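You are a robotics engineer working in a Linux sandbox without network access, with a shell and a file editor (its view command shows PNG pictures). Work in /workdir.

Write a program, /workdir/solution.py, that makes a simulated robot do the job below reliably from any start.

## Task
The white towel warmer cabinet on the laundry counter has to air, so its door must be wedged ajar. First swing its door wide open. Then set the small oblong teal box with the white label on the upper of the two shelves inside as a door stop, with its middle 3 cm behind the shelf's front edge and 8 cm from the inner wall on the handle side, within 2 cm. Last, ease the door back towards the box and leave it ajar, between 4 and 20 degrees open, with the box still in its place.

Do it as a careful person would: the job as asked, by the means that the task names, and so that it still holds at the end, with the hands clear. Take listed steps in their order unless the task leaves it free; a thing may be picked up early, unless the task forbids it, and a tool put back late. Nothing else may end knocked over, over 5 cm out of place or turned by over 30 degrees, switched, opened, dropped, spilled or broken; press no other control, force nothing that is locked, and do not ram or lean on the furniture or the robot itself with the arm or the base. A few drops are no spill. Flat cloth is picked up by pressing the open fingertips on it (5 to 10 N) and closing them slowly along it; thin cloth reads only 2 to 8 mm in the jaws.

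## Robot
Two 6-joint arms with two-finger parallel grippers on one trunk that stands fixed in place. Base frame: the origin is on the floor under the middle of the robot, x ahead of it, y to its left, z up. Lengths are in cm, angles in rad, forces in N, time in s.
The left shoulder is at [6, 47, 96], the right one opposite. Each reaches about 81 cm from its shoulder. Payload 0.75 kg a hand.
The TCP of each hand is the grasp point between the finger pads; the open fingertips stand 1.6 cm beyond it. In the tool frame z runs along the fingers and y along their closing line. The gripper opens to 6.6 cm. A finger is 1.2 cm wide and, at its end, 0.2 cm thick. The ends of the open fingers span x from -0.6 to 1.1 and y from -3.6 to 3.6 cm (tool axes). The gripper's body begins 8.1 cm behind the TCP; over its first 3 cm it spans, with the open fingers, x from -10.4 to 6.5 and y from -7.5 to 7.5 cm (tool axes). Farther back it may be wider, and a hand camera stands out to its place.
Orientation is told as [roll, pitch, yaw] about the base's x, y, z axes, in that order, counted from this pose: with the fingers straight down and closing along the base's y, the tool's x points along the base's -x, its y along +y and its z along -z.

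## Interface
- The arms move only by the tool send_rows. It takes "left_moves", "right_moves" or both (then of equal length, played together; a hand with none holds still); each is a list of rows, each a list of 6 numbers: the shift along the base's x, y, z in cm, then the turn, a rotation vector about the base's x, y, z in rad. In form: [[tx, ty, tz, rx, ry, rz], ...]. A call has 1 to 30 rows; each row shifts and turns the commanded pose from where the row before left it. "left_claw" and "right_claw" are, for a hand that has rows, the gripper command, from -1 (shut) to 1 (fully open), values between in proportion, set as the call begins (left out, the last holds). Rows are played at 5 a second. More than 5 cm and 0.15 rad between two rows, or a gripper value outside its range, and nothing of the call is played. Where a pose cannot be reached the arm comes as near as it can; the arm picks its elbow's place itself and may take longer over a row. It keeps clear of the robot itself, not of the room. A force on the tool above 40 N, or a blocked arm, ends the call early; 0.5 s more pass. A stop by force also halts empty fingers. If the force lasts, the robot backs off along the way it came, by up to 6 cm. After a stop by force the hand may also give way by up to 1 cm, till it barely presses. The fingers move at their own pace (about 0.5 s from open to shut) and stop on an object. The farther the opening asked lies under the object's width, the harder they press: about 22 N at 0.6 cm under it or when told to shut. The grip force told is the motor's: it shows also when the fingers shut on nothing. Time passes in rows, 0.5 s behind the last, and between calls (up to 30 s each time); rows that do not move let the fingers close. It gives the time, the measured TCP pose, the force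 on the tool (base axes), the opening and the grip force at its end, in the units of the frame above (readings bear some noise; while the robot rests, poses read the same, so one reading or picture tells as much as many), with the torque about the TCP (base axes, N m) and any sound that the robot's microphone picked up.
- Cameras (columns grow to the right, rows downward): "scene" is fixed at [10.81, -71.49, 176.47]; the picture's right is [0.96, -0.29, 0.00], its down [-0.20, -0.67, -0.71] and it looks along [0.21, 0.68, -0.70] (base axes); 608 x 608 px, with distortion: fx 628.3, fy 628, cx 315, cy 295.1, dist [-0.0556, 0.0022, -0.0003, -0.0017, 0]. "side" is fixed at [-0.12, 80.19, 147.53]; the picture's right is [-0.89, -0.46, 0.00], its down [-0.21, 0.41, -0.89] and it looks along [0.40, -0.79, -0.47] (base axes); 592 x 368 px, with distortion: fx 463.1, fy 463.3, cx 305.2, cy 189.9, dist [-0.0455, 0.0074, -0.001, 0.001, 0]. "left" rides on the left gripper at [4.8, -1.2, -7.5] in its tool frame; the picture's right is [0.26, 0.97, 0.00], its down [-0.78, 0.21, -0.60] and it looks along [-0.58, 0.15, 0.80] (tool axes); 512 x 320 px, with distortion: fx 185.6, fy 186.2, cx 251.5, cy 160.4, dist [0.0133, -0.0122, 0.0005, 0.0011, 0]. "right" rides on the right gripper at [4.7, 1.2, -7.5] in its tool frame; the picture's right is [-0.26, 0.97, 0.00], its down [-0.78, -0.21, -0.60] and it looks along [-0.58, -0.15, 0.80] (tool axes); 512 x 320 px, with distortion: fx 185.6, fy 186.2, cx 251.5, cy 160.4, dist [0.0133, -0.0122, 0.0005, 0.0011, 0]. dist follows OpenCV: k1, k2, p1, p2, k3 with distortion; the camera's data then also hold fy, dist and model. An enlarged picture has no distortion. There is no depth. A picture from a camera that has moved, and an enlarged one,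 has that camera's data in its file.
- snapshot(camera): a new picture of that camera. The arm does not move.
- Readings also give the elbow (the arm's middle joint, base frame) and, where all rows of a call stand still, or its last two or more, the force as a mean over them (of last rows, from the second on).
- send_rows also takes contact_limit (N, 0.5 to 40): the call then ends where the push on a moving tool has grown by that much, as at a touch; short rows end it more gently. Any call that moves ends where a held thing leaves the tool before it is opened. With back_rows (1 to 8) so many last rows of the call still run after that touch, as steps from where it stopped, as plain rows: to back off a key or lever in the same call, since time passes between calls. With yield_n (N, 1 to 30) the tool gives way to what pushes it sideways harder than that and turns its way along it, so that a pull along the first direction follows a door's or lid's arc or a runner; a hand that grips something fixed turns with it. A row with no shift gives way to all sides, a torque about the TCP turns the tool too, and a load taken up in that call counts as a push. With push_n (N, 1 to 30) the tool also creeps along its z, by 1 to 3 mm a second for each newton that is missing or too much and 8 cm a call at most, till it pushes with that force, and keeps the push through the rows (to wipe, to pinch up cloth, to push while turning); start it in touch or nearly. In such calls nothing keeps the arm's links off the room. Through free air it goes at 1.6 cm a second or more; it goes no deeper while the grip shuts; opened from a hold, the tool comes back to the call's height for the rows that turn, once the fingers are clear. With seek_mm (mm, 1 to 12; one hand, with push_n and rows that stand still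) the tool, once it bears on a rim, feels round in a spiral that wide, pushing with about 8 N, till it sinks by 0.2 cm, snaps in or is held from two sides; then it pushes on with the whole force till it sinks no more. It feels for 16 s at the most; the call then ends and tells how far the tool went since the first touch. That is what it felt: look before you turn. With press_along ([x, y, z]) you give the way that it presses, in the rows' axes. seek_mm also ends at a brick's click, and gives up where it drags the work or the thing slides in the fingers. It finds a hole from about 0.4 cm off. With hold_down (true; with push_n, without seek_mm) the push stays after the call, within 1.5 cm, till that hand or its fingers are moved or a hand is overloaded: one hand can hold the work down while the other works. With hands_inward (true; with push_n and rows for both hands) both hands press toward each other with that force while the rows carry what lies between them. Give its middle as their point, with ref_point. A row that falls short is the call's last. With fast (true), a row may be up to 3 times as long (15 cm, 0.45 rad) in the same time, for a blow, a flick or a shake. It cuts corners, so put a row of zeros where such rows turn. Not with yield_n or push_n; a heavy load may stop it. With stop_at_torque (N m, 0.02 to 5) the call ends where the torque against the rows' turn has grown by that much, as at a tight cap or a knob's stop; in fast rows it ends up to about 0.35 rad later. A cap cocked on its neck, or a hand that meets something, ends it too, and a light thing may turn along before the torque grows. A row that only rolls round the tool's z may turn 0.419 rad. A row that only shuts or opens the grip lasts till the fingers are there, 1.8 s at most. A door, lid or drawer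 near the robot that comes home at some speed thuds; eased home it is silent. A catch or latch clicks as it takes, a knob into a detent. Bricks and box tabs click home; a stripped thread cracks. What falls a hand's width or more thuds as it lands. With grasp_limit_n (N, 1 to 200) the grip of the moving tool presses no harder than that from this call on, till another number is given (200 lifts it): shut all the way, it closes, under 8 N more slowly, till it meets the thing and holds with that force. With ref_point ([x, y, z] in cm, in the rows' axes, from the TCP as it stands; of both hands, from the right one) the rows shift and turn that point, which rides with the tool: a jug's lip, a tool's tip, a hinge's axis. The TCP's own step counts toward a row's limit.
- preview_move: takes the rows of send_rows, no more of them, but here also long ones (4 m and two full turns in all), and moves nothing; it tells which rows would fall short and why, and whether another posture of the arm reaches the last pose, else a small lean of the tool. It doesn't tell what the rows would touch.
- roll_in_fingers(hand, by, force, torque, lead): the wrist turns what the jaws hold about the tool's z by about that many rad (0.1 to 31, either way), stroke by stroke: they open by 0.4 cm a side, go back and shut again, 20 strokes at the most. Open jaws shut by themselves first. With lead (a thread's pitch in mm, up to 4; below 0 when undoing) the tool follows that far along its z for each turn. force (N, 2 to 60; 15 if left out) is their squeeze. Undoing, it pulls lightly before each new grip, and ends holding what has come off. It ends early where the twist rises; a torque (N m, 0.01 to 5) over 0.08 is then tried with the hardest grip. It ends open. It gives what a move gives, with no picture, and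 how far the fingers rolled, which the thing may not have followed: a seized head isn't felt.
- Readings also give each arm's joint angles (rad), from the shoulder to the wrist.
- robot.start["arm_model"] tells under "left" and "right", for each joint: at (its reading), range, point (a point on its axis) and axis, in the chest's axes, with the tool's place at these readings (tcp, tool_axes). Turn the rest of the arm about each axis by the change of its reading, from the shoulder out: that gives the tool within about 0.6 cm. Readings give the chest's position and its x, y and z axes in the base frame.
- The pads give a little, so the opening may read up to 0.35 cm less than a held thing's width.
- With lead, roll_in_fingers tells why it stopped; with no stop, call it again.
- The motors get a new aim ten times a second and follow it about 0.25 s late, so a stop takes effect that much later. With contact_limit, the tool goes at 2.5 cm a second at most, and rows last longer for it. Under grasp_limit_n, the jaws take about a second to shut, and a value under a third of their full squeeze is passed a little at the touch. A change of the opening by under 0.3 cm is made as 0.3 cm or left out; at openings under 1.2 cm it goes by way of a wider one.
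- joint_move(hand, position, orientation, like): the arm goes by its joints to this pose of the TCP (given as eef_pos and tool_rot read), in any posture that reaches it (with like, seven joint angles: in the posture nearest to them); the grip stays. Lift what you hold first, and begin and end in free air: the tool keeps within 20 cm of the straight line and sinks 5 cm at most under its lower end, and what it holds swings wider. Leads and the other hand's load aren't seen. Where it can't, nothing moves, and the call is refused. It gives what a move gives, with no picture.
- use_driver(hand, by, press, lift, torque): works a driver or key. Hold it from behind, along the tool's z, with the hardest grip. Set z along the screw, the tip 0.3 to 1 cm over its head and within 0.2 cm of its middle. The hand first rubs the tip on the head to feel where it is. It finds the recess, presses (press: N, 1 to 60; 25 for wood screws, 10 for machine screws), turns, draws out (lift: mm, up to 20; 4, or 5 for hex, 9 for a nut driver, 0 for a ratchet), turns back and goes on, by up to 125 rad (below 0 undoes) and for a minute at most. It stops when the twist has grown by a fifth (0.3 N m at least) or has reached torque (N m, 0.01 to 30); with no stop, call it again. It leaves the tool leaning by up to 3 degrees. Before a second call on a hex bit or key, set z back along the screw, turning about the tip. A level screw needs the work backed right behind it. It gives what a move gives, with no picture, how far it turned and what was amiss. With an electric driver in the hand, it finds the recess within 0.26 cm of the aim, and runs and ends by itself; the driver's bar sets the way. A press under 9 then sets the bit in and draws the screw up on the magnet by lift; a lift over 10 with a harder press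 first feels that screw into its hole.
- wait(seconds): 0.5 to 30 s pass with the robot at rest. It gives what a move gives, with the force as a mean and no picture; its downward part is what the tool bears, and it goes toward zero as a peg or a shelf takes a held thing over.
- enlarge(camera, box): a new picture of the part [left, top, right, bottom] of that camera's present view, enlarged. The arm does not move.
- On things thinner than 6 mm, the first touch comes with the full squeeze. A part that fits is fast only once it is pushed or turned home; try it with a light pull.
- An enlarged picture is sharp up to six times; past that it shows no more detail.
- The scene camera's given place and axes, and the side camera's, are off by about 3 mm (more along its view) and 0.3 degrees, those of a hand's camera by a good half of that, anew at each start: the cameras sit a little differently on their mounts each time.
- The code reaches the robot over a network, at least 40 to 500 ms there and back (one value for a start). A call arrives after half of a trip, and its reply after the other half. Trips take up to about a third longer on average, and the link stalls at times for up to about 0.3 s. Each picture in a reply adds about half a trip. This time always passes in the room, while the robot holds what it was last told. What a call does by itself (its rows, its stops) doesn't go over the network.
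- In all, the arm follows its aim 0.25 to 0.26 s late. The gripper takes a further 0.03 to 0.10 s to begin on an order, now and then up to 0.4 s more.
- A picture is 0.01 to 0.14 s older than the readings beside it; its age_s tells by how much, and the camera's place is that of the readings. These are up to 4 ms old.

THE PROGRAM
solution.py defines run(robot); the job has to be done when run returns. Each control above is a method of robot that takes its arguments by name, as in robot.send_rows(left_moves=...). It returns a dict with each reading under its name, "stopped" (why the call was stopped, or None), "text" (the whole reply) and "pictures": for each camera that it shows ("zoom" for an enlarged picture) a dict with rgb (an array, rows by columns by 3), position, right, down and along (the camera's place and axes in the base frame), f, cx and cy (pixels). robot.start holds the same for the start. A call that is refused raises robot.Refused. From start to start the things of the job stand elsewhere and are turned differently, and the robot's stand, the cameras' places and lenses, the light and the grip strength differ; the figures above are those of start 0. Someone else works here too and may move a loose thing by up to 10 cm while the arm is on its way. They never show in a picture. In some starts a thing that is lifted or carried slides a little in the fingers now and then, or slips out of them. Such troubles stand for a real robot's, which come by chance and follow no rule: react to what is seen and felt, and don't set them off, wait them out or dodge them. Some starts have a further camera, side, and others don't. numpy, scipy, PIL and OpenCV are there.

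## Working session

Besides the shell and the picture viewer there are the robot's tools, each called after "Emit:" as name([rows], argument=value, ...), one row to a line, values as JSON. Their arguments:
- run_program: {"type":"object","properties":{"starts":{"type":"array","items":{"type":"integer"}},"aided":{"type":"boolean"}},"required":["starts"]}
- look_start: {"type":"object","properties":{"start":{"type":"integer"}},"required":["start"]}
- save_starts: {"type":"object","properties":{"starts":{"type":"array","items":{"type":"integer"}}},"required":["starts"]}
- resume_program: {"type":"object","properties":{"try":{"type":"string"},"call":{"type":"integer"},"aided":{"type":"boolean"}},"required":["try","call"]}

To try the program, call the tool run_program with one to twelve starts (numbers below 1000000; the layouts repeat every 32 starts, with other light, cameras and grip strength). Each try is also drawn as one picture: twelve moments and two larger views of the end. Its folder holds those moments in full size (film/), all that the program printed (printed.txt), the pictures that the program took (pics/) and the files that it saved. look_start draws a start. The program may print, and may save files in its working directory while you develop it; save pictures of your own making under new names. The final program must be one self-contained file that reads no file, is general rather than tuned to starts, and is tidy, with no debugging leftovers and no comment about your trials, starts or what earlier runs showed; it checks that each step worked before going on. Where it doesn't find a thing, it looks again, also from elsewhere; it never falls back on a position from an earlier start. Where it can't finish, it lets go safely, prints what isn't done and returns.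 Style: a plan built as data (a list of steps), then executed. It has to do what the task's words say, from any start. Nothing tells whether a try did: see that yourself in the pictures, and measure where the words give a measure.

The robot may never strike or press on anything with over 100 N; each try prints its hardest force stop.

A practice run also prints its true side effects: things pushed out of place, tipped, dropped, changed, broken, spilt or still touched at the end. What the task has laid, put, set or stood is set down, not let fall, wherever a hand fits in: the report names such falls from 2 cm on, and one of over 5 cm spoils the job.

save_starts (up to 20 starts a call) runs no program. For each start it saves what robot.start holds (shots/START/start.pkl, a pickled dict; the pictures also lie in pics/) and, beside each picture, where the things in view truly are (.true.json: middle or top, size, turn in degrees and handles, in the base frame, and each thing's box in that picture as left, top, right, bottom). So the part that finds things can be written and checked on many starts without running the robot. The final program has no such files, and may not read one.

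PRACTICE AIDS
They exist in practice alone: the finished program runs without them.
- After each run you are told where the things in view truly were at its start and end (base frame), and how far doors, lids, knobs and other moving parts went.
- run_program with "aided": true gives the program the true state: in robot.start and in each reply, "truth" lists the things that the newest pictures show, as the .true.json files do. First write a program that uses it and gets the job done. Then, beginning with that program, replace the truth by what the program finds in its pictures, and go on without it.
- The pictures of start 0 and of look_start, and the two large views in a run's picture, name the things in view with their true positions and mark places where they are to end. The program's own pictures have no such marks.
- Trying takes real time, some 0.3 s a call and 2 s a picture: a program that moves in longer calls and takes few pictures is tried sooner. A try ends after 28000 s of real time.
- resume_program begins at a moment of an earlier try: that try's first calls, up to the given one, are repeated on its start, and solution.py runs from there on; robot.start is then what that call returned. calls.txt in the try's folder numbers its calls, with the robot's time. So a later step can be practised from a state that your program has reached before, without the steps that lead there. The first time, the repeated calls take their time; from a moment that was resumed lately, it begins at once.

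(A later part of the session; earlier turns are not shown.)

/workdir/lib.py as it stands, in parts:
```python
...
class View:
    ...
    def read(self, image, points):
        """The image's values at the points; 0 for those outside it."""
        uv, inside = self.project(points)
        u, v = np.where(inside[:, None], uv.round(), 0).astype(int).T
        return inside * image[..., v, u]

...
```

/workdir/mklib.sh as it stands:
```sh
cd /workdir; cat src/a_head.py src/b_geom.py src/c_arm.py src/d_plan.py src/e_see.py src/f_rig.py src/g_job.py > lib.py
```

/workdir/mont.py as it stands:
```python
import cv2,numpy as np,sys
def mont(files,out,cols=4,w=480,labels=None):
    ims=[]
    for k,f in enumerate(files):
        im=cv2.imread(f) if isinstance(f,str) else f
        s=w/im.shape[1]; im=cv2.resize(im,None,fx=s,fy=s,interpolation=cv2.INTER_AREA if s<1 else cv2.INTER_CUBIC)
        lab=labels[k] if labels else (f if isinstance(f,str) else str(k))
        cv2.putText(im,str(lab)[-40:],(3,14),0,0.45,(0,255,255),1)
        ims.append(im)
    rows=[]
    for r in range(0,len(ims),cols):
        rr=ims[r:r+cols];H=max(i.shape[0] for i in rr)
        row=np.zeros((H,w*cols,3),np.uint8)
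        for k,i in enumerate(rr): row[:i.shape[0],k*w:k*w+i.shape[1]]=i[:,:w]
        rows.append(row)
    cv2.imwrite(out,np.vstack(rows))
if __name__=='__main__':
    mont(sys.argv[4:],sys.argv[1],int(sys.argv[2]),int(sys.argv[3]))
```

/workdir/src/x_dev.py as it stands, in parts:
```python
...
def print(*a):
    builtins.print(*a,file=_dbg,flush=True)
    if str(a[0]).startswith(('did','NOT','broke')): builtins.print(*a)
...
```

View /workdir/runs/046_start7023/film.png

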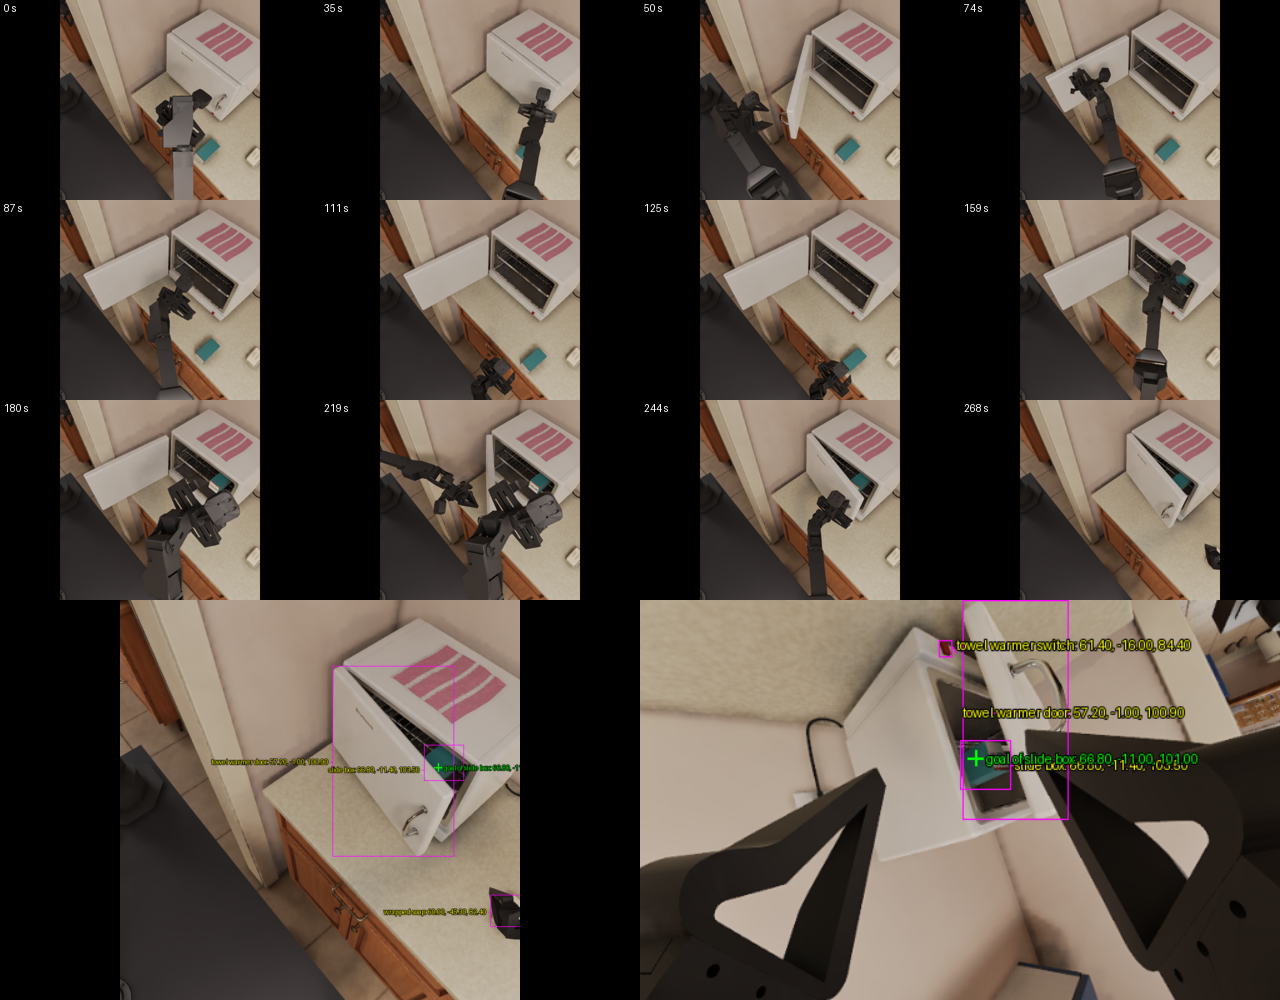

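View /workdir/runs/046_start7028/film.png

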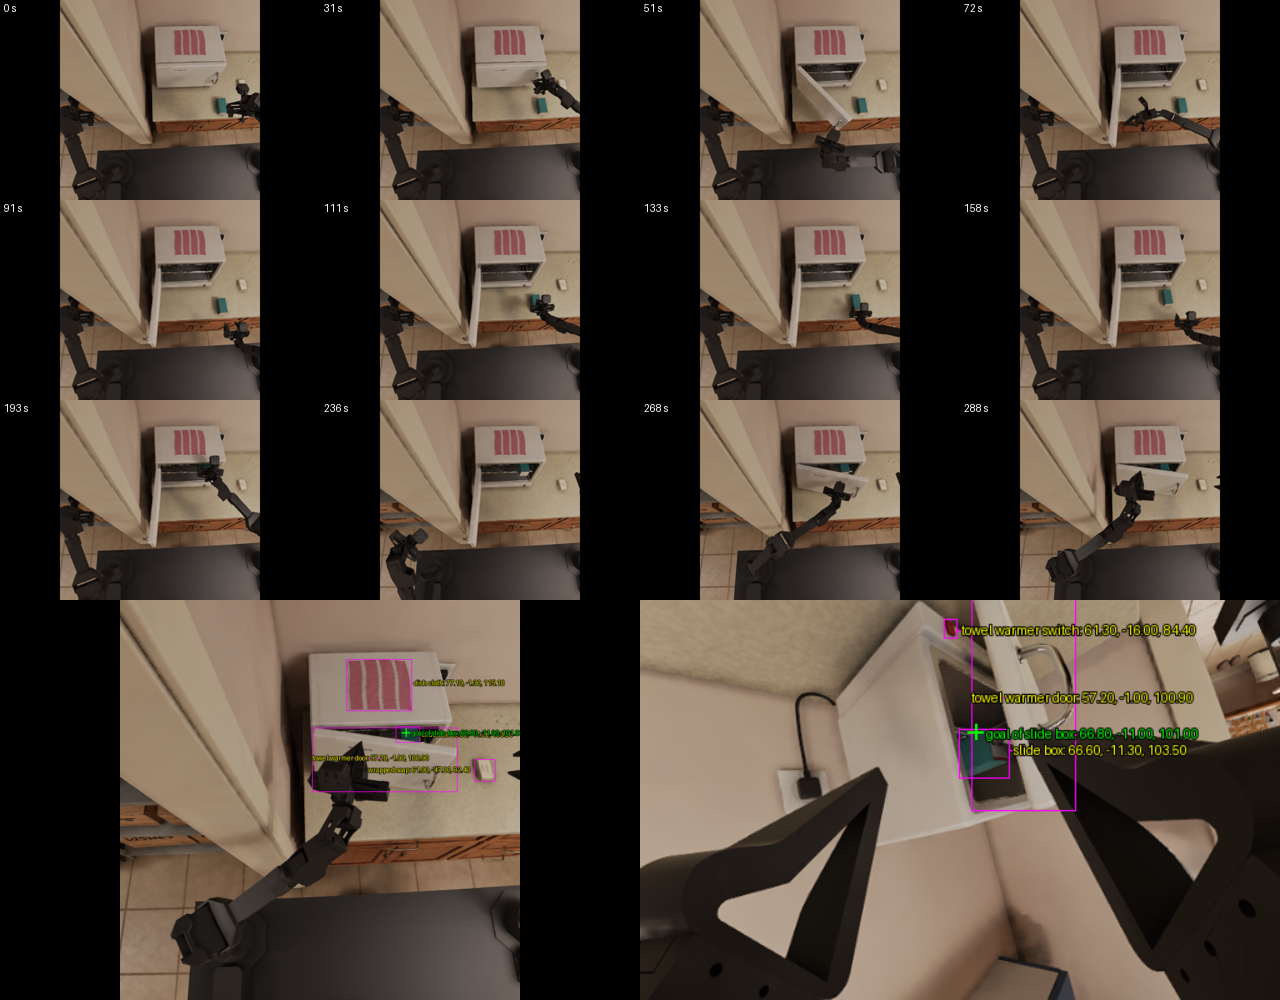

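```bash
cd /workdir; cp solution.py solution_v4.py; a=runs/046_start7028/pics; b=runs/046_start7023/pics; python mont.py v/m.png 4 400 $a/060_right.png $a/062_right.png $a/070_right.png $a/080_right.png $a/082_right.png $a/084_right.png $a/087_right.png $a/096_right.png $a/099_right.png $a/104_right.png $a/114_right.png $a/120_right.png $b/072_right.png $b/075_right.png $b/077_right.png $b/083_right.png; sed -n 48,100p runs/046_start7028/calls.txt | tr '\n' ';'
cat > solution.py <<'EOF'
def run(robot):
    print([l for l in robot.start["text"].split("\n") if l.startswith(("stop", "right_eef", "right_wrist_f", "right_j", "time")) or "leant" in l])
EOF
```

```text
48 105.1 s snapshot;49 107.1 s send_rows;50 107.2 s snapshot;51 111.2 s send_rows;52 111.3 s snapshot;53 111.4 s snapshot;54 118.0 s send_rows;55 119.8 s send_rows;56 119.9 s snapshot;57 123.1 s send_rows;58 123.1 s snapshot;59 126.0 s send_rows;60 126.0 s snapshot;61 129.2 s send_rows;62 130.8 s send_rows;63 132.8 s send_rows;64 132.8 s snapshot;65 135.3 s send_rows;66 135.3 s snapshot;67 137.9 s send_rows;68 138.0 s snapshot;69 140.9 s send_rows;70 140.9 s snapshot;71 143.7 s send_rows;72 144.7 s send_rows;73 146.5 s send_rows;74 148.9 s send_rows;75 148.9 s snapshot;76 149.0 s snapshot;77 154.2 s send_rows;78 154.3 s snapshot;79 157.5 s send_rows;80 157.6 s snapshot;81 160.8 s send_rows;82 160.9 s snapshot;83 161.0 s snapshot;84 166.8 s send_rows;85 166.8 s snapshot;86 170.1 s send_rows;87 170.2 s snapshot;88 172.8 s send_rows;89 172.9 s snapshot;90 176.0 s send_rows;91 177.8 s send_rows;92 179.8 s send_rows;93 179.8 s snapshot;94 181.8 s send_rows;95 181.8 s snapshot;96 186.2 s send_rows;97 187.2 s send_rows;98 188.0 s send_rows;99 188.0 s snapshot;100 192.8 s send_rows;
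```

View /workdir/v/m.png

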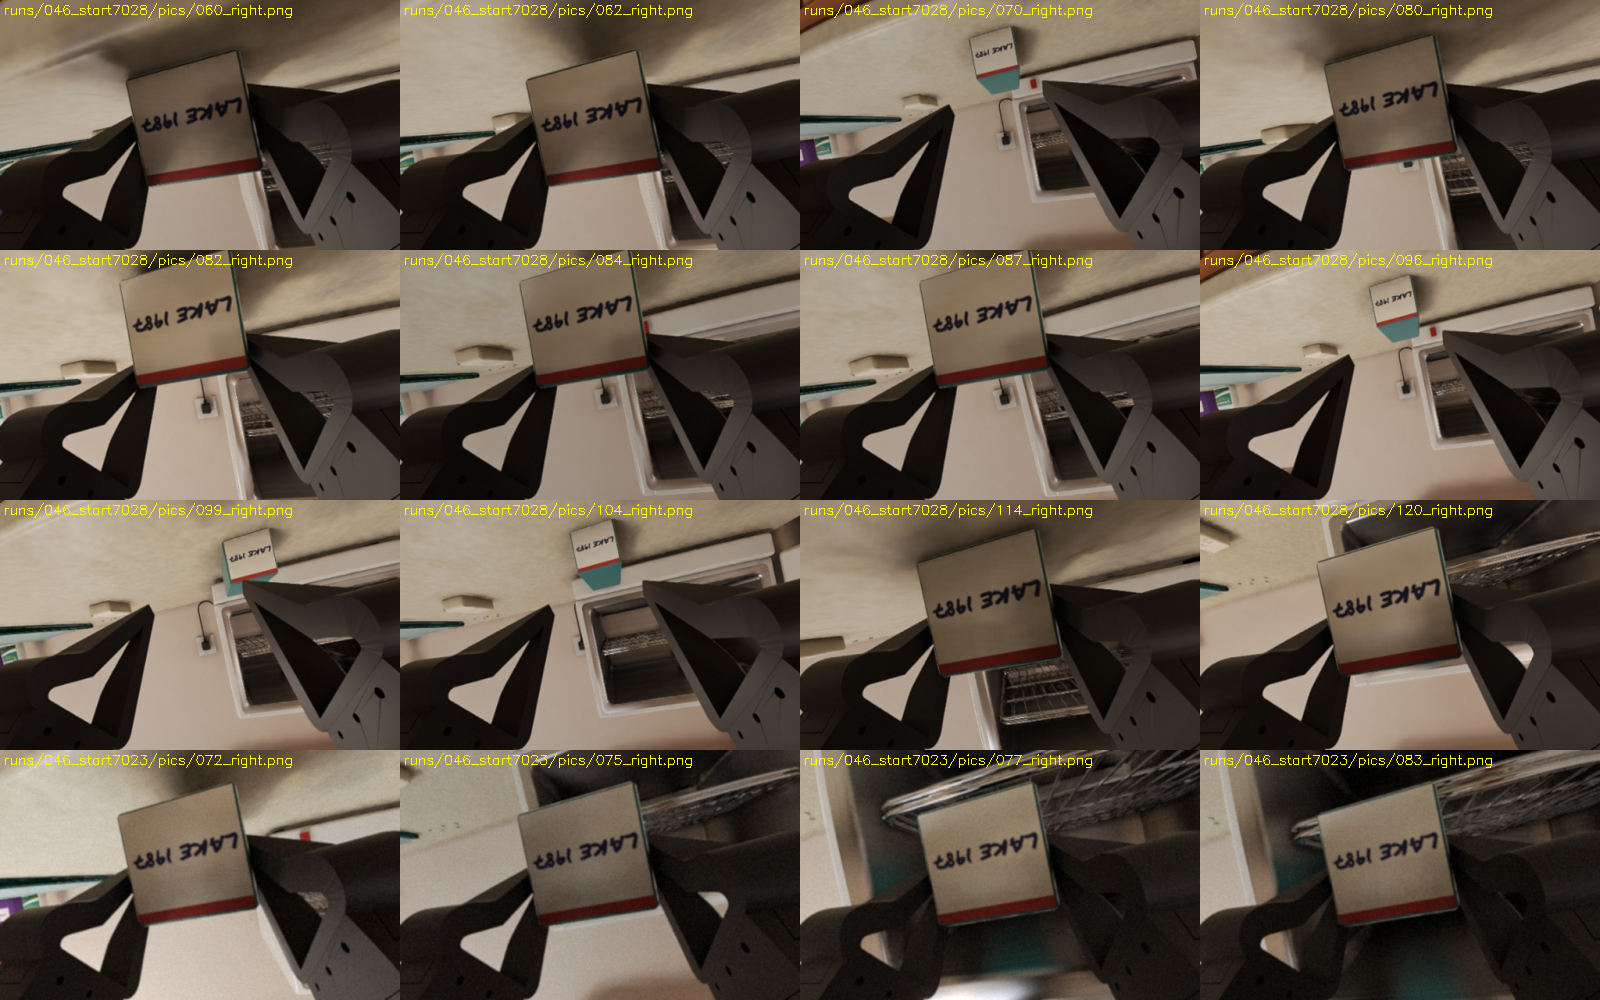

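Emit:
resume_program(try="046_start7023", call=62)

```text
start 7023: the program ran to its end; ended at 150 s after 0 calls; force stops 0; side effects: slide box is still touched; picture: runs/047_start7023/film.png
truly, at the start (base frame, cm): towel warmer door middle [61.3, -1.1, 100.9], turned to 0.0 degrees (shut 0.0, open 110.0); slide box middle [44.4, -27.8, 83.7], turned -90.0 degrees
truly, at the end (base frame, cm): towel warmer door middle [39.0, 20.7, 100.9], turned to 96.4 degrees (shut 0.0, open 110.0); slide box middle [66.9, -11.2, 104.1], turned -90.0 degrees; top towel warmer shelf top [75.8, -1.0, 100.8], turned -90.0 degrees; dish cloth middle [77.1, -1.2, 115.1], its own corners [[67.7, 8.7, 115.1], [67.1, -10.1, 115.1], [86.0, -10.7, 115.2], [86.5, 8.0, 115.2]], 100% lying open; towel warmer switch middle [61.4, -16.0, 84.4], turned to -7.0 degrees (shut -7.0, open 7.0); towel warmer plug middle [93.8, -29.0, 101.0], turned -90.0 degrees; towel warmer cord middle [91.4, -27.6, 88.0]; cleaning top drawer middle [55.4, -14.5, 66.4], slid to 0.0 (shut 0.0, open 36.0); wrapped soap middle [60.0, -45.3, 82.4], turned -180.0 degrees
truly, parts that move: towel warmer door turns from 0 (shut) to 110 (open) degrees: 0 at the start, 0 to 96.4 on the way, 96.4 at the end; towel warmer switch turns from -7 (shut) to 7 (open) degrees: -7 at the start, -7 to -7 on the way, -7 at the end; cleaning top drawer slides from 0 (shut) to 360 (open) mm: 0 at the start, 0 to 0 on the way, 0 at the end
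['time_s: 150.0', 'right_eef_pos: [64.63, -11.31, 104.49]', 'right_wrist_force: [20.6, 18.7, 5.5]', 'right_joint angles: [0.705, 0.812, 0.0, 0.637, -0.696, 1.009, 0.909]']
```

Emit:
resume_program(try="046_start7023", call=65)

```text
start 7023: the program ran to its end; ended at 154 s after 0 calls; force stops 1, the hardest at 40 N; side effects: slide box is still touched; picture: runs/048_start7023/film.png
truly, at the start (base frame, cm): towel warmer door middle [61.3, -1.1, 100.9], turned to 0.0 degrees (shut 0.0, open 110.0); slide box middle [44.4, -27.8, 83.7], turned -90.0 degrees
truly, at the end (base frame, cm): towel warmer door middle [39.0, 20.7, 100.9], turned to 96.4 degrees (shut 0.0, open 110.0); slide box middle [66.9, -11.5, 103.8], turned -91.0 degrees; top towel warmer shelf top [75.8, -1.0, 100.8], turned -90.0 degrees; dish cloth middle [77.1, -1.2, 115.1], its own corners [[67.7, 8.7, 115.1], [67.1, -10.1, 115.1], [86.0, -10.7, 115.2], [86.5, 8.0, 115.2]], 100% lying open; towel warmer switch middle [61.4, -16.0, 84.4], turned to -7.0 degrees (shut -7.0, open 7.0); towel warmer plug middle [93.8, -29.0, 101.0], turned -90.0 degrees; towel warmer cord middle [91.4, -27.6, 88.0]; cleaning top drawer middle [55.4, -14.5, 66.4], slid to 0.0 (shut 0.0, open 36.0); wrapped soap middle [60.0, -45.3, 82.4], turned -180.0 degrees
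truly, parts that move: towel warmer door turns from 0 (shut) to 110 (open) degrees: 0 at the start, 0 to 96.4 on the way, 96.4 at the end; towel warmer switch turns from -7 (shut) to 7 (open) degrees: -7 at the start, -7 to -7 on the way, -7 at the end; cleaning top drawer slides from 0 (shut) to 360 (open) mm: 0 at the start, 0 to 0 on the way, 0 at the end
['time_s: 154.0', 'right_eef_pos: [64.59, -11.52, 104.02]', 'right_wrist_force: [18.7, 16.0, 5.1]', 'right_joint angles: [0.705, 0.785, 0.0, 0.707, -0.73, 0.965, 0.965]', 'stops so far: 1, the hardest at 40 N']
```

Emit:
resume_program(try="046_start7023", call=71)

```text
start 7023: the program ran to its end; ended at 161 s after 0 calls; force stops 1, the hardest at 40 N; side effects: slide box is still touched; picture: runs/049_start7023/film.png
truly, at the start (base frame, cm): towel warmer door middle [61.3, -1.1, 100.9], turned to 0.0 degrees (shut 0.0, open 110.0); slide box middle [44.4, -27.8, 83.7], turned -90.0 degrees
truly, at the end (base frame, cm): towel warmer door middle [39.0, 20.7, 100.9], turned to 96.4 degrees (shut 0.0, open 110.0); slide box middle [66.8, -11.4, 103.7], turned -90.0 degrees; top towel warmer shelf top [75.8, -1.0, 100.8], turned -90.0 degrees; dish cloth middle [77.1, -1.2, 115.1], its own corners [[67.7, 8.7, 115.1], [67.1, -10.1, 115.1], [86.0, -10.7, 115.2], [86.5, 8.0, 115.2]], 100% lying open; towel warmer switch middle [61.4, -16.0, 84.4], turned to -7.0 degrees (shut -7.0, open 7.0); towel warmer plug middle [93.8, -29.0, 101.0], turned -90.0 degrees; towel warmer cord middle [91.4, -27.6, 88.0]; cleaning top drawer middle [55.4, -14.5, 66.4], slid to 0.0 (shut 0.0, open 36.0); wrapped soap middle [60.0, -45.3, 82.4], turned -180.0 degrees
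truly, parts that move: towel warmer door turns from 0 (shut) to 110 (open) degrees: 0 at the start, 0 to 96.4 on the way, 96.4 at the end; towel warmer switch turns from -7 (shut) to 7 (open) degrees: -7 at the start, -7 to -7 on the way, -7 at the end; cleaning top drawer slides from 0 (shut) to 360 (open) mm: 0 at the start, 0 to 0 on the way, 0 at the end
['time_s: 160.7', 'right_eef_pos: [64.44, -11.51, 103.84]', 'right_wrist_force: [20.8, 18.8, 0.8]', 'right_joint angles: [0.707, 0.761, 0.0, 0.768, -0.757, 0.923, 1.009]', 'stops so far: 1, the hardest at 40 N']
```

Emit:
resume_program(try="046_start7023", call=64)

```text
start 7023: the program ran to its end; ended at 153 s after 0 calls; force stops 1, the hardest at 40 N; side effects: slide box is still touched; picture: runs/050_start7023/film.png
truly, at the start (base frame, cm): towel warmer door middle [61.3, -1.1, 100.9], turned to 0.0 degrees (shut 0.0, open 110.0); slide box middle [44.4, -27.8, 83.7], turned -90.0 degrees
truly, at the end (base frame, cm): towel warmer door middle [39.0, 20.7, 100.9], turned to 96.4 degrees (shut 0.0, open 110.0); slide box middle [66.9, -11.5, 106.0], turned -90.0 degrees; top towel warmer shelf top [75.8, -1.0, 100.8], turned -90.0 degrees; dish cloth middle [77.1, -1.2, 115.1], its own corners [[67.7, 8.7, 115.1], [67.1, -10.1, 115.1], [86.0, -10.7, 115.2], [86.5, 8.0, 115.2]], 100% lying open; towel warmer switch middle [61.4, -16.0, 84.4], turned to -7.0 degrees (shut -7.0, open 7.0); towel warmer plug middle [93.8, -29.0, 101.0], turned -90.0 degrees; towel warmer cord middle [91.4, -27.6, 88.0]; cleaning top drawer middle [55.4, -14.5, 66.4], slid to 0.0 (shut 0.0, open 36.0); wrapped soap middle [60.0, -45.3, 82.4], turned -180.0 degrees
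truly, parts that move: towel warmer door turns from 0 (shut) to 110 (open) degrees: 0 at the start, 0 to 96.4 on the way, 96.4 at the end; towel warmer switch turns from -7 (shut) to 7 (open) degrees: -7 at the start, -7 to -7 on the way, -7 at the end; cleaning top drawer slides from 0 (shut) to 360 (open) mm: 0 at the start, 0 to 0 on the way, 0 at the end
['time_s: 152.8', 'right_eef_pos: [64.57, -11.54, 106.25]', 'right_wrist_force: [-15.1, -13.4, -7.3]', 'right_joint angles: [0.705, 0.792, 0.0, 0.627, -0.702, 1.014, 0.908]', 'stops so far: 1, the hardest at 40 N', 'stopped in row 2 (right hand): the force on the tool passed its limit at 40 N (the readings are from after the stop); the commanded pose is now the measured one']
```

Emit:
resume_program(try="046_start7023", call=63)

```text
start 7023: the program ran to its end; ended at 151 s after 0 calls; force stops 0; side effects: slide box is still touched; picture: runs/051_start7023/film.png
truly, at the start (base frame, cm): towel warmer door middle [61.3, -1.1, 100.9], turned to 0.0 degrees (shut 0.0, open 110.0); slide box middle [44.4, -27.8, 83.7], turned -90.0 degrees
truly, at the end (base frame, cm): towel warmer door middle [39.0, 20.7, 100.9], turned to 96.4 degrees (shut 0.0, open 110.0); slide box middle [66.9, -11.4, 104.5], turned -91.0 degrees; top towel warmer shelf top [75.8, -1.0, 100.8], turned -90.0 degrees; dish cloth middle [77.1, -1.2, 115.1], its own corners [[67.7, 8.7, 115.1], [67.1, -10.1, 115.1], [86.0, -10.7, 115.2], [86.5, 8.0, 115.2]], 100% lying open; towel warmer switch middle [61.4, -16.0, 84.4], turned to -7.0 degrees (shut -7.0, open 7.0); towel warmer plug middle [93.8, -29.0, 101.0], turned -90.0 degrees; towel warmer cord middle [91.4, -27.6, 88.0]; cleaning top drawer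 middle [55.4, -14.5, 66.4], slid to 0.0 (shut 0.0, open 36.0); wrapped soap middle [60.0, -45.3, 82.4], turned -180.0 degrees
truly, parts that move: towel warmer door turns from 0 (shut) to 110 (open) degrees: 0 at the start, 0 to 96.4 on the way, 96.4 at the end; towel warmer switch turns from -7 (shut) to 7 (open) degrees: -7 at the start, -7 to -7 on the way, -7 at the end; cleaning top drawer slides from 0 (shut) to 360 (open) mm: 0 at the start, 0 to 0 on the way, 0 at the end
['time_s: 151.2', 'right_eef_pos: [64.66, -11.47, 104.75]', 'right_wrist_force: [-5.8, -5.0, -10.6]', 'right_joint angles: [0.705, 0.813, 0.0, 0.625, -0.7, 1.019, 0.911]']
```

```bash
cd /workdir && cp solution_v4.py solution.py && sh mklib.sh && cmp lib.py solution.py && wc solution.py && python -c "import ast;ast.parse(open('solution.py').read())" && ls
```

```text
 1534  9618 76135 solution.py
build.sh
dev.py
e1.py
e2.py
e3.py
ed.py
hd.py
lib.py
lib_prev.py
mkdev.sh
mklib.sh
mont.py
nat.txt
o1.py
o2.py
o3.py
o4.py
o5.py
o6.py
o7.py
o8.py
pics
pr.sh
q1.py
q2.py
q3.py
q4.py
q5.py
q6.py
r1.py
r2.py
r2.txt
r3.py
r4.py
r4a.txt
r4b.txt
r5.py
r6.done
r6.log
r6.py
r6a.txt
r6b.txt
rstat.py
runs
shots
show.py
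showlog.py
sim.py
solution.py
solution_v3_12of12.py
solution_v4.py
src
src_bak1
src_bak2
src_bak3
src_bak4
src_bak5
src_bak6
start0
summ.py
t1.py
t10.py
t11.py
t12.py
t13.py
t14.py
t15.py
t16.py
t17.py
t18.py
t19.py
t2.py
t20.py
t3.py
t4.py
t5.py
t6.py
t7.py
t8.py
t9.py
v
vis.py
```

```bash
cd /workdir && sed -n 1,420p solution.py
```

```text
"""Wedges the towel warmer's door ajar with the teal box.

The cabinet, its door and the box are found by fitting their shapes to the edges and colours in
the pictures. The cabinet in a hand's own picture also shows where that hand truly is, which
corrects the soft arm's readings. PLAN, at the end, lists the steps; run() carries them out.

Lengths are in cm and angles in rad. The cabinet's frame has its origin on the floor under
the door's hinge, x into the cabinet, y towards the hinge side and z up.
"""
import itertools
from collections import namedtuple
from functools import cached_property

import cv2
import numpy as np
from scipy.optimize import least_squares
from scipy.spatial.transform import Rotation

DEG = np.pi / 180
HANDS = ("left", "right")
OTHER = {"left": "right", "right": "left"}

# The cabinet's shape and what stands round it, as (low corner, high corner) in its frame.
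DOOR = ((0.0, -41.8, 87.1), (2.6, 0.2, 114.9))
BODY = ((3.3, -41.8, 86.9), (30.9, 0.3, 114.9))
PLINTH = ((1.5, -41.3, 82.2), (29.5, -0.3, 86.9))
MOUTH = ((-38.8, 89.7), (-2.8, 112.1))
RIM = ((-40.4, 87.9), (-1.2, 113.9))
SHELF_FRONT, SHELF_Z = 3.9, 100.8
SHELF = ((SHELF_FRONT, MOUTH[0][0], SHELF_Z - 1.2), (28.0, MOUTH[1][0], SHELF_Z))
HANDLE = np.array([-4.0, -38.3, 101.0])
COUNTER_Z = 81.0
COUNTER = ((-23.5, -200.0, 0.0), (35.0, 4.3, COUNTER_Z))
WALLS = (((-31.5, 7.7, 0.0), (200.0, 25.0, 250.0)),
         ((34.5, -200.0, 0.0), (200.0, 25.0, 250.0)),
         ((-200.0, 7.7, 0.0), (-105.0, 25.0, 250.0)),
         ((-5.0, 25.0, 0.0), (200.0, 150.0, 250.0)),
         ((0.0, -200.0, 150.0), (35.0, 7.7, 250.0)))
BOX_SIZE = np.array([11.0, 5.6, 5.5])
BOX = (-BOX_SIZE / 2, BOX_SIZE / 2)

# What the task asks for: the box's middle in the cabinet's frame, and the door's angles.
BOX_GOAL = np.array([SHELF_FRONT + 3.0, MOUTH[0][0] + 8.0, SHELF_Z + BOX_SIZE[2] / 2])
WIDE, AJAR = 96 * DEG, 11 * DEG


# ---------------------------------------------------------------- geometry

def options(*values):
    """All combinations of the values, one array for each kind."""
    return np.array(list(itertools.product(*values)), float).T


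def rot(axis, angle):
    """Rotation matrices about the axis 0, 1 or 2, for one angle or an array of them."""
    angle = np.asarray(angle, float)
    i, j = (axis + 1) % 3, (axis + 2) % 3
    m = np.zeros(angle.shape + (3, 3))
    m[..., axis, axis] = 1
    m[..., i, i] = m[..., j, j] = np.cos(angle)
    m[..., j, i] = np.sin(angle)
    m[..., i, j] = -np.sin(angle)
    return m


def pose(place=(0, 0, 0), turn=np.eye(3)):
    """4 x 4 poses from places and rotation matrices."""
    place, turn = np.asarray(place, float), np.asarray(turn, float)
    m = np.zeros(np.broadcast_shapes(place.shape[:-1], turn.shape[:-2]) + (4, 4))
    m[..., :3, :3], m[..., :3, 3], m[..., 3, 3] = turn, place, 1
    return m


def apply(frame, points):
    return np.asarray(points, float) @ np.swapaxes(frame[..., :3, :3], -1, -2) + (
        frame[..., None, :3, 3] if frame.ndim > 2 else frame[:3, 3])


def inv(frame):
    return np.linalg.inv(frame)


def shifted(frame, shift):
    """The pose moved along the base's axes."""
    return pose(shift) @ frame


def backed(tool, distance):
    """The tool's pose drawn back along its fingers."""
    return tool @ pose((0, 0, -distance))


def moved(frame, parameters):
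    """The pose shifted and then turned about its own origin, by rows of six numbers."""
    turn = Rotation.from_rotvec(parameters[..., 3:6]).as_matrix()
    return pose(frame[:3, 3] + parameters[..., :3], turn @ frame[:3, :3])


def change(a, b):
    """The six numbers that move pose a to pose b."""
    turn = Rotation.from_matrix(b[..., :3, :3] @ np.swapaxes(a[..., :3, :3], -1, -2))
    return np.concatenate([b[..., :3, 3] - a[..., :3, 3], turn.as_rotvec()], -1)


def apart(a, b):
    """How far two poses are apart, with a turn of 10 degrees counted as about 2 cm."""
    gap = change(a, b)
    return max(np.linalg.norm(gap[:3]), 12 * np.linalg.norm(gap[3:]))


def wrap(angle):
    return (angle + np.pi) % (2 * np.pi) - np.pi


def aim(heading, dip, roll=0.0):
    """Tool axes with the fingers pointing along a heading and dipping below the level."""
    return rot(2, heading) @ rot(1, np.pi / 2 + np.asarray(dip)) @ rot(2, roll)


def line(a, b, count):
    return moved(a, np.outer(np.linspace(0, 1, count), change(a, b)))


def door_frame(cabinet, angle):
    return cabinet @ pose(turn=rot(2, -np.asarray(angle)))


def box_distance(points, frame, corners):
    """Signed distance of points from a block that is given by two corners in a frame."""
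    low, high = np.asarray(corners, float)
    d = np.abs(apply(inv(frame), points) - (low + high) / 2) - (high - low) / 2
    return np.linalg.norm(np.maximum(d, 0), axis=-1) + np.minimum(d.max(-1), 0)


# ---------------------------------------------------------------- the arms' model

UPPER_ARM = np.array([6.0, 0.0, 30.0])
FOREARM, HAND_LENGTH, JAW_OPEN = 30.0, 20.0, 6.6
JOINT_LOW = np.array([-2.9, -1.65, 0.42, -2.85, 0.2, -2.85])
JOINT_HIGH = np.array([2.9, 1.15, 2.95, 2.85, 2.1, 2.85])
ROBOT_BLOCKS = (((-25.0, -66.0, 0.0), (22.0, 66.0, 84.0)), ((-24.0, -9.0, 0.0), (0.0, 9.0, 200.0)))

# Balls (x, y, z, radius) that cover the upper arm, the forearm and the hand.
UPPER_BALLS = [(0, y, 3, 3.2) for y in (-2.7, 2.7)] + [(0, 0, z, 3) for z in range(8, 27, 3)] + [
    (x, y, 30, 3) for x in (0.5, 6) for y in (-3, 3)]
FORE_BALLS = [(0, y, 3, 3) for y in (-2.5, 2.5)] + [(0, 0, z, 3) for z in (8, 11, 14, 18)] + [
    (0, y, z, 3) for z in (22, 26, 30) for y in (-2, 2)]
PALM_BALLS = [(-1, 0, -16, 4), (-1, 0, -12, 4), (-6, 0, -12, 2.2), (-8.6, -1, -11.3, 2.5),
              (-8.6, 1, -11.3, 2.5), (4.8, -1, -8, 1.9), (4.8, 1, -8, 1.9)] + [
    (-0.3, y, -9.5, 2.6) for y in (-5.6, -2.8, 0, 2.8, 5.6)]
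FINGER_BALLS = [(-0.9, 1.9, -5.8, 1.9), (0.9, 1.9, -5.8, 1.9), (0, 1.4, -3.3, 1.5),
                (0.1, 1.0, -1.6, 1.1), (0.2, 0.6, -0.2, 0.8), (0.25, 0.15, 1.15, 0.5)]
HAND_FROM = len(UPPER_BALLS) + len(FORE_BALLS)
FINGERS_FROM = HAND_FROM + len(PALM_BALLS)
LOAD_FROM = FINGERS_FROM + 2 * len(FINGER_BALLS)


class Arm:
    """Kinematics of one arm. Both arms' joints count in the right arm's senses."""

    def __init__(self, hand, start):
        model = start["arm_model"][hand]
        self.hand = hand
        self.mount = self.shoulder = np.add(model["point"][1], start["chest position"])
        sense = np.sign(model["axis"][0][2])
        self.senses = np.array([sense, 1, 1, sense, 1, sense])
        self.offsets, self.sightings, self.load = np.zeros(6), [], []

    def joints(self, reading):
        return np.delete(reading[self.hand + "_joint angles"], 2) * self.senses + self.offsets

    def calibrate(self, q, tool, weight):
        """Learns how the joints lie off their readings, from where the tool was seen to be at q."""
        elsewhere = [(r, t, 0.95 * w) for r, t, w in self.sightings if np.linalg.norm(change(t, tool)[:3]) > 2.5]
        self.sightings = elsewhere + [(q - self.offsets, tool, weight)]
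        reads, tools, weights = map(np.array, zip(*self.sightings))
        likely = np.r_[np.array([1.5, 1, 1.2, 4, 2.5, 2.5]) * DEG, 0.5, 0.5, 0.5]

        def misfit(x):
            model = shifted(self.links(reads + x[:6])[2], self.mount + x[6:] - self.shoulder)
            return np.r_[(change(model, tools) * np.outer(weights, [4, 4, 4, 130, 130, 130])).ravel(), x / likely]

        x = least_squares(misfit, np.zeros(9), x_scale=likely, loss="soft_l1").x
        self.offsets, self.shoulder = x[:6], self.mount + x[6:]

    def links(self, q):
        """Poses of the upper arm, the forearm and the tool."""
        q = np.moveaxis(np.asarray(q), -1, 0)
        upper = pose(self.shoulder, rot(2, q[0]) @ rot(1, q[1]))
        fore = upper @ pose(UPPER_ARM, rot(1, q[2]))
        wrist = fore @ pose((0, 0, FOREARM), rot(2, q[3]) @ rot(1, q[4]) @ rot(2, q[5]))
        return upper, fore, wrist @ pose((0, 0, HAND_LENGTH))

    def solve(self, tool):
        """Joint angles for tool poses, and their room to the limits (below 0: out of reach)."""
        w = tool[..., :3, 3] - HAND_LENGTH * tool[..., :3, 2] - self.shoulder
        out, span = np.hypot(w[..., 0], w[..., 1]), np.linalg.norm(w, axis=-1)
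        length, lean = np.linalg.norm(UPPER_ARM), np.arctan2(UPPER_ARM[0], UPPER_ARM[2])
        bend = np.arccos(np.clip((span ** 2 - length ** 2 - FOREARM ** 2) / (2 * length * FOREARM), -1, 1))
        waist = np.arctan2(w[..., 1], w[..., 0])
        lift = np.arctan2(out, w[..., 2]) - lean - np.arctan2(
            FOREARM * np.sin(bend), length + FOREARM * np.cos(bend))
        m = np.swapaxes(rot(2, waist) @ rot(1, lift + bend + lean), -1, -2) @ tool[..., :3, :3]
        q = np.stack([waist, lift, bend + lean, np.arctan2(m[..., 1, 2], m[..., 0, 2]),
                      np.arccos(np.clip(m[..., 2, 2], -1, 1)), np.arctan2(m[..., 2, 1], -m[..., 2, 0])], -1)
        return q, self.room(q)

    def room(self, q):
        wrist = apply(self.links(q)[1], [(0, 0, FOREARM)]).reshape(np.shape(q)[:-1] + (3,)) - self.shoulder
        out = wrist[..., 0] * np.cos(q[..., 0]) + wrist[..., 1] * np.sin(q[..., 0])
        return np.minimum(np.minimum(q - JOINT_LOW, JOINT_HIGH - q).min(-1), (out - 4) / 20)

    def balls(self, q, opening):
        """Middles and radii of the balls that cover the arm, for an array of postures."""
        fingers = [(x, s * (y + opening / 2), z, r) for s in (-1, 1) for x, y, z, r in FINGER_BALLS]
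        parts = [np.array(p, float) for p in (UPPER_BALLS, FORE_BALLS, PALM_BALLS + fingers + self.load)]
        middles = [apply(f, p[:, :3]) for f, p in zip(self.links(np.atleast_2d(q)), parts)]
        return np.concatenate(middles, 1), np.concatenate([p[:, 3] for p in parts])

    def blocks(self, q):
        """The arm as an obstacle to the other one."""
        return list(zip(self.links(q), (((-3, -6, 0), (9, 6, 33)), ((-3, -5, 0), (3, 5, 33)),
                                        ((-11, -8, -20), (6.5, 8, 1.6)))))

    def gaps(self, q, opening, blocks, own=True):
        """Each ball's distance from the blocks and, with own, the hand's from its own arm."""
        middles, radii = self.balls(q, opening)
        gap = np.min([box_distance(middles, *block) for block in blocks], 0)
        if own:
            for block in ((self.links(np.atleast_2d(q))[0], ((-2, -3, 0), (2, 3, 30))),
                          (pose(self.shoulder), ((-7, -7, -15), (7, 7, 4)))):
                gap[:, HAND_FROM:] = np.minimum(gap[:, HAND_FROM:], box_distance(middles[:, HAND_FROM:], *block))
        return gap - radii


def joint_span(a, b):
    """How far two postures are apart; the wrist's joints count for less."""
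    return np.linalg.norm((b - a) * (1.0, 1.0, 0.8, 0.35, 0.45, 0.25), axis=-1)


def find_route(start, goal, slack, rng):
    """Joint postures from start to goal along which slack(postures) stays at 0 or more."""
    def walk(a, b):
        return np.linspace(a, b, int(joint_span(a, b) / 0.025) + 2)

    def free(a, b):
        return slack(walk(a, b)).min() >= 0

    def grow(tree, target, reach):
        nodes, parents = tree
        near = int(np.argmin(joint_span(np.array(nodes), target)))
        share = min(1.0, reach / max(joint_span(nodes[near], target), 1e-9))
        steps = walk(nodes[near], nodes[near] + share * (target - nodes[near]))
        blocked = np.flatnonzero(slack(steps) < 0)
        last = blocked[0] - 1 if len(blocked) else len(steps) - 1
        if last > 0:
            nodes.append(steps[last])
            parents.append(near)
        return last > 0, share == 1.0 and not len(blocked)

    def branch(tree):
        nodes, parents = tree
        index, chain = len(nodes) - 1, []
        while index >= 0:
            chain.append(nodes[index])
            index = parents[index]
        return chain

    if free(start, goal):
        return np.array([start, goal])
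    trees = ([start], [-1]), ([goal], [-1])
    for turn in range(2500):
        own, other = trees[turn % 2], trees[1 - turn % 2]
        target = rng.uniform(JOINT_LOW, JOINT_HIGH)
        if turn % 8 < 6:
            centre = start + rng.uniform() * (goal - start)
            target = np.clip(centre + rng.normal(0, 0.6, 6), JOINT_LOW, JOINT_HIGH)
        if grow(own, target, 0.5)[0] and grow(other, own[0][-1], np.inf)[1]:
            break
    else:
        return None
    route = np.array(branch(trees[0])[::-1] + branch(trees[1])[1:])
    for _ in range(150):
        along = np.r_[0, np.cumsum(joint_span(route[:-1], route[1:]))]
        cut = np.sort(rng.uniform(-0.1, 1.1, 2).clip(0, 1)) * along[-1]
        a, b = np.array([np.interp(cut, along, joint) for joint in route.T]).T
        if ((along > cut[0]) & (along < cut[1])).any() and free(a, b):
            route = np.vstack([route[along < cut[0]], a, b, route[along > cut[1]]])
    return route


# ---------------------------------------------------------------- choosing poses

HANDLE_BLOCK = ((-4.6, -39.0, 95.0), (0.0, -37.6, 107.0))
CLUTTER = (COUNTER[0], (*COUNTER[1][:2], COUNTER_Z + 6))
CASING = ((BODY[0], (BODY[1][0], MOUTH[0][0], BODY[1][2])), ((BODY[0][0], MOUTH[1][0], BODY[0][2]), BODY[1]),
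          ((*BODY[0][:2], MOUTH[1][1]), BODY[1]))
SILL = (BODY[0], (*BODY[1][:2], MOUTH[0][1]))
COUNTER_PLACES = [(-14, y, COUNTER_Z + BOX_SIZE[2] / 2) for y in (-44, -36, -28)]
LEAD_IN = 7 * DEG

# The turns that leave the box's shape as it is; the first two keep its top up.
BOX_TURNS = pose(turn=[rot(0, roll) @ rot(2, flip) for roll, flip in options(np.arange(4) * np.pi / 2, (0, np.pi)).T])

# Where a hand looks from: its place, heading and dip in the cabinet's frame.
SHELF_LOOKOUT = (BOX_GOAL + (-23, 0, 6), 0.0, 38 * DEG)
GAP_LOOKOUT = (np.array([-9.0, -52.0, 109.0]), 60 * DEG, 40 * DEG)
BOX_LOOKOUTS = [(np.array([-24.0, y, 104.0]), 0.0, 68 * DEG) for y in (-42, -22, -62)] + [SHELF_LOOKOUT]

# Margins in cm: the least that will do, and one that needs no bettering.
SAFE, GOOD = 1.2, 3.0


def room_blocks(cabinet, solids=(BODY, COUNTER)):
    """What the arms keep clear of, as (frame, corners)."""
    return [(cabinet, c) for c in (*solids, PLINTH, *WALLS)] + [(np.eye(4), c) for c in ROBOT_BLOCKS]


def door_blocks(cabinet, angle):
    return [(door_frame(cabinet, angle), c) for c in (DOOR, HANDLE_BLOCK)]


def rate(arm, tools, opening, blocks, touched=()):
    """Margin of tool poses: the lesser of their clearance and their room in the joints, in cm.

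    The fingers may come near the blocks in touched; their load is left out. Also gives the joint angles.
    """
    q, room = arm.solve(tools)
    margin = np.where(room > 0, SAFE + 10 * room, 10 * room)
    reached = room > 0
    if reached.any():
        gap = arm.gaps(q[reached], opening, blocks)[:, :LOAD_FROM].min(1)
        middles, radii = arm.balls(q[reached], opening)
        for block in touched:
            gap = np.minimum(gap, (box_distance(middles, *block) - radii)[:, :FINGERS_FROM].min(1))
        margin[reached] = np.minimum(margin[reached], gap)
    return margin, q


def rate_stages(arm, stages):
    """Margins [stage, candidate] of moves through stages (tools, opening, blocks, touched)."""
    margins, postures = zip(*(rate(arm, *stage) for stage in stages))
    margins = np.array(margins)
    margins[1:][np.abs(np.diff(postures, axis=0)).max(-1) > 2.0] = -1
    return margins


def handle_grasps():
    """Tool poses on the handle in the door's frame, and a penalty for the slanting ones."""
    heading, dip = options(np.arange(-30, 51, 10) * DEG, np.arange(20, 56, 5) * DEG)
    return pose(HANDLE + (0.2, 0, 0), aim(heading, dip)), np.abs(heading) + np.abs(dip - 30 * DEG)


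def plan_pull(arms, cabinet, angles, blocks):
    """For each of the angles the best (margin, hand, grasp) to pull the door there by its handle."""
    grasps, penalty = handle_grasps()
    best = [(-np.inf, None, None)] * len(angles)
    for hand, arm in arms.items():
        near = backed(grasps, 7)
        stages = [(door_frame(cabinet, a) @ grasps, 1.0, blocks, door_blocks(cabinet, a)) for a in angles]
        held = np.minimum.accumulate(rate_stages(arm, stages))
        away = np.array([rate(arm, door_frame(cabinet, a) @ near, JAW_OPEN,
                              blocks + door_blocks(cabinet, a))[0] for a in angles])
        for k, margin in enumerate(np.minimum(held, np.minimum(away, away[0]))):
            n = np.argmax(np.minimum(margin, GOOD) - 0.5 * penalty)
            if margin[n] > best[k][0]:
                best[k] = (margin[n], hand, grasps[n])
    return best


def push_styles():
    """Ways to hold the shut fingers against the door: radius, height, follow, slant, dip, roll."""
    return options((27, 33, 37.5), (99, 111.5), (0, 0.6), np.arange(-75, 76, 25) * DEG,
                   np.array([15, 35, 55, 75, 90]) * DEG, np.array([-90, 0, 90]) * DEG).T


def push_poses(arm, cabinet, angle, styles, opening_it):
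    """Tool poses in which the shut fingers just touch the door's inner or outer face."""
    radius, height, follow, slant, dip, roll = styles.T
    door = door_frame(cabinet, angle)
    side, face = (1, DOOR[1][0]) if opening_it else (-1, DOOR[0][0])
    place = apply(door, np.stack([np.full_like(radius, face), -radius, height], 1))
    bearing = np.arctan2(*(place - arm.shoulder).T[1::-1])
    halfway = apply(door_frame(cabinet, 55 * DEG), HANDLE) - arm.shoulder
    with_door = np.arctan2(halfway[1], halfway[0]) + 55 * DEG - angle
    turn = aim(bearing + follow * wrap(with_door - bearing) + slant, dip, roll)
    fingers = np.array([(x, s * y, z, r) for s in (-1, 1) for x, y, z, r in FINGER_BALLS])
    tools = pose(place + 6 * side * door[:3, 0], turn)
    for _ in range(4):
        gap = (box_distance(apply(tools, fingers[:, :3]), door, DOOR) - fingers[:, 3]).min(1)
        tools[:, :3, 3] -= side * gap[:, None] * door[:3, 0]
    return tools


def rate_pushes(arm, cabinet, angles, opening_it, blocks):
    """Margins [angle, style] while pushing, and where the hand waits just off the door."""
    styles = push_styles()
    lead = -LEAD_IN if opening_it else LEAD_IN
    stages, off = [], []
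    for angle in angles:
        door, handle = door_blocks(cabinet, angle)
        tools = push_poses(arm, cabinet, angle, styles, opening_it)
        stages.append((tools, 0.0, blocks + [handle], [door]))
        tools = push_poses(arm, cabinet, angle + lead, styles, opening_it)
        off.append(rate(arm, tools, 0.0, blocks + [door, handle])[0])
    return rate_stages(arm, stages), np.array(off)


def plan_push(arms, cabinet, start, goal, blocks):
    """The best (margin, hand, style, angle) for a push from start to goal, or for its first part."""
    angles = np.linspace(start, goal, int(abs(goal - start) / (7 * DEG)) + 2)
    styles = push_styles()
    rated = {hand: rate_pushes(arm, cabinet, angles, goal > start, blocks) for hand, arm in arms.items()}

    def best(first, last):
        found = []
        for hand, (on, off) in rated.items():
            margin = np.minimum(on[first:last + 1].min(0), np.minimum(off[first], off[last]))
            n = np.argmax(np.minimum(margin, GOOD + 1) + 0.2 * on[first:last + 1].mean(0).clip(max=6))
            found.append((margin[n], hand, styles[n], angles[last]))
```

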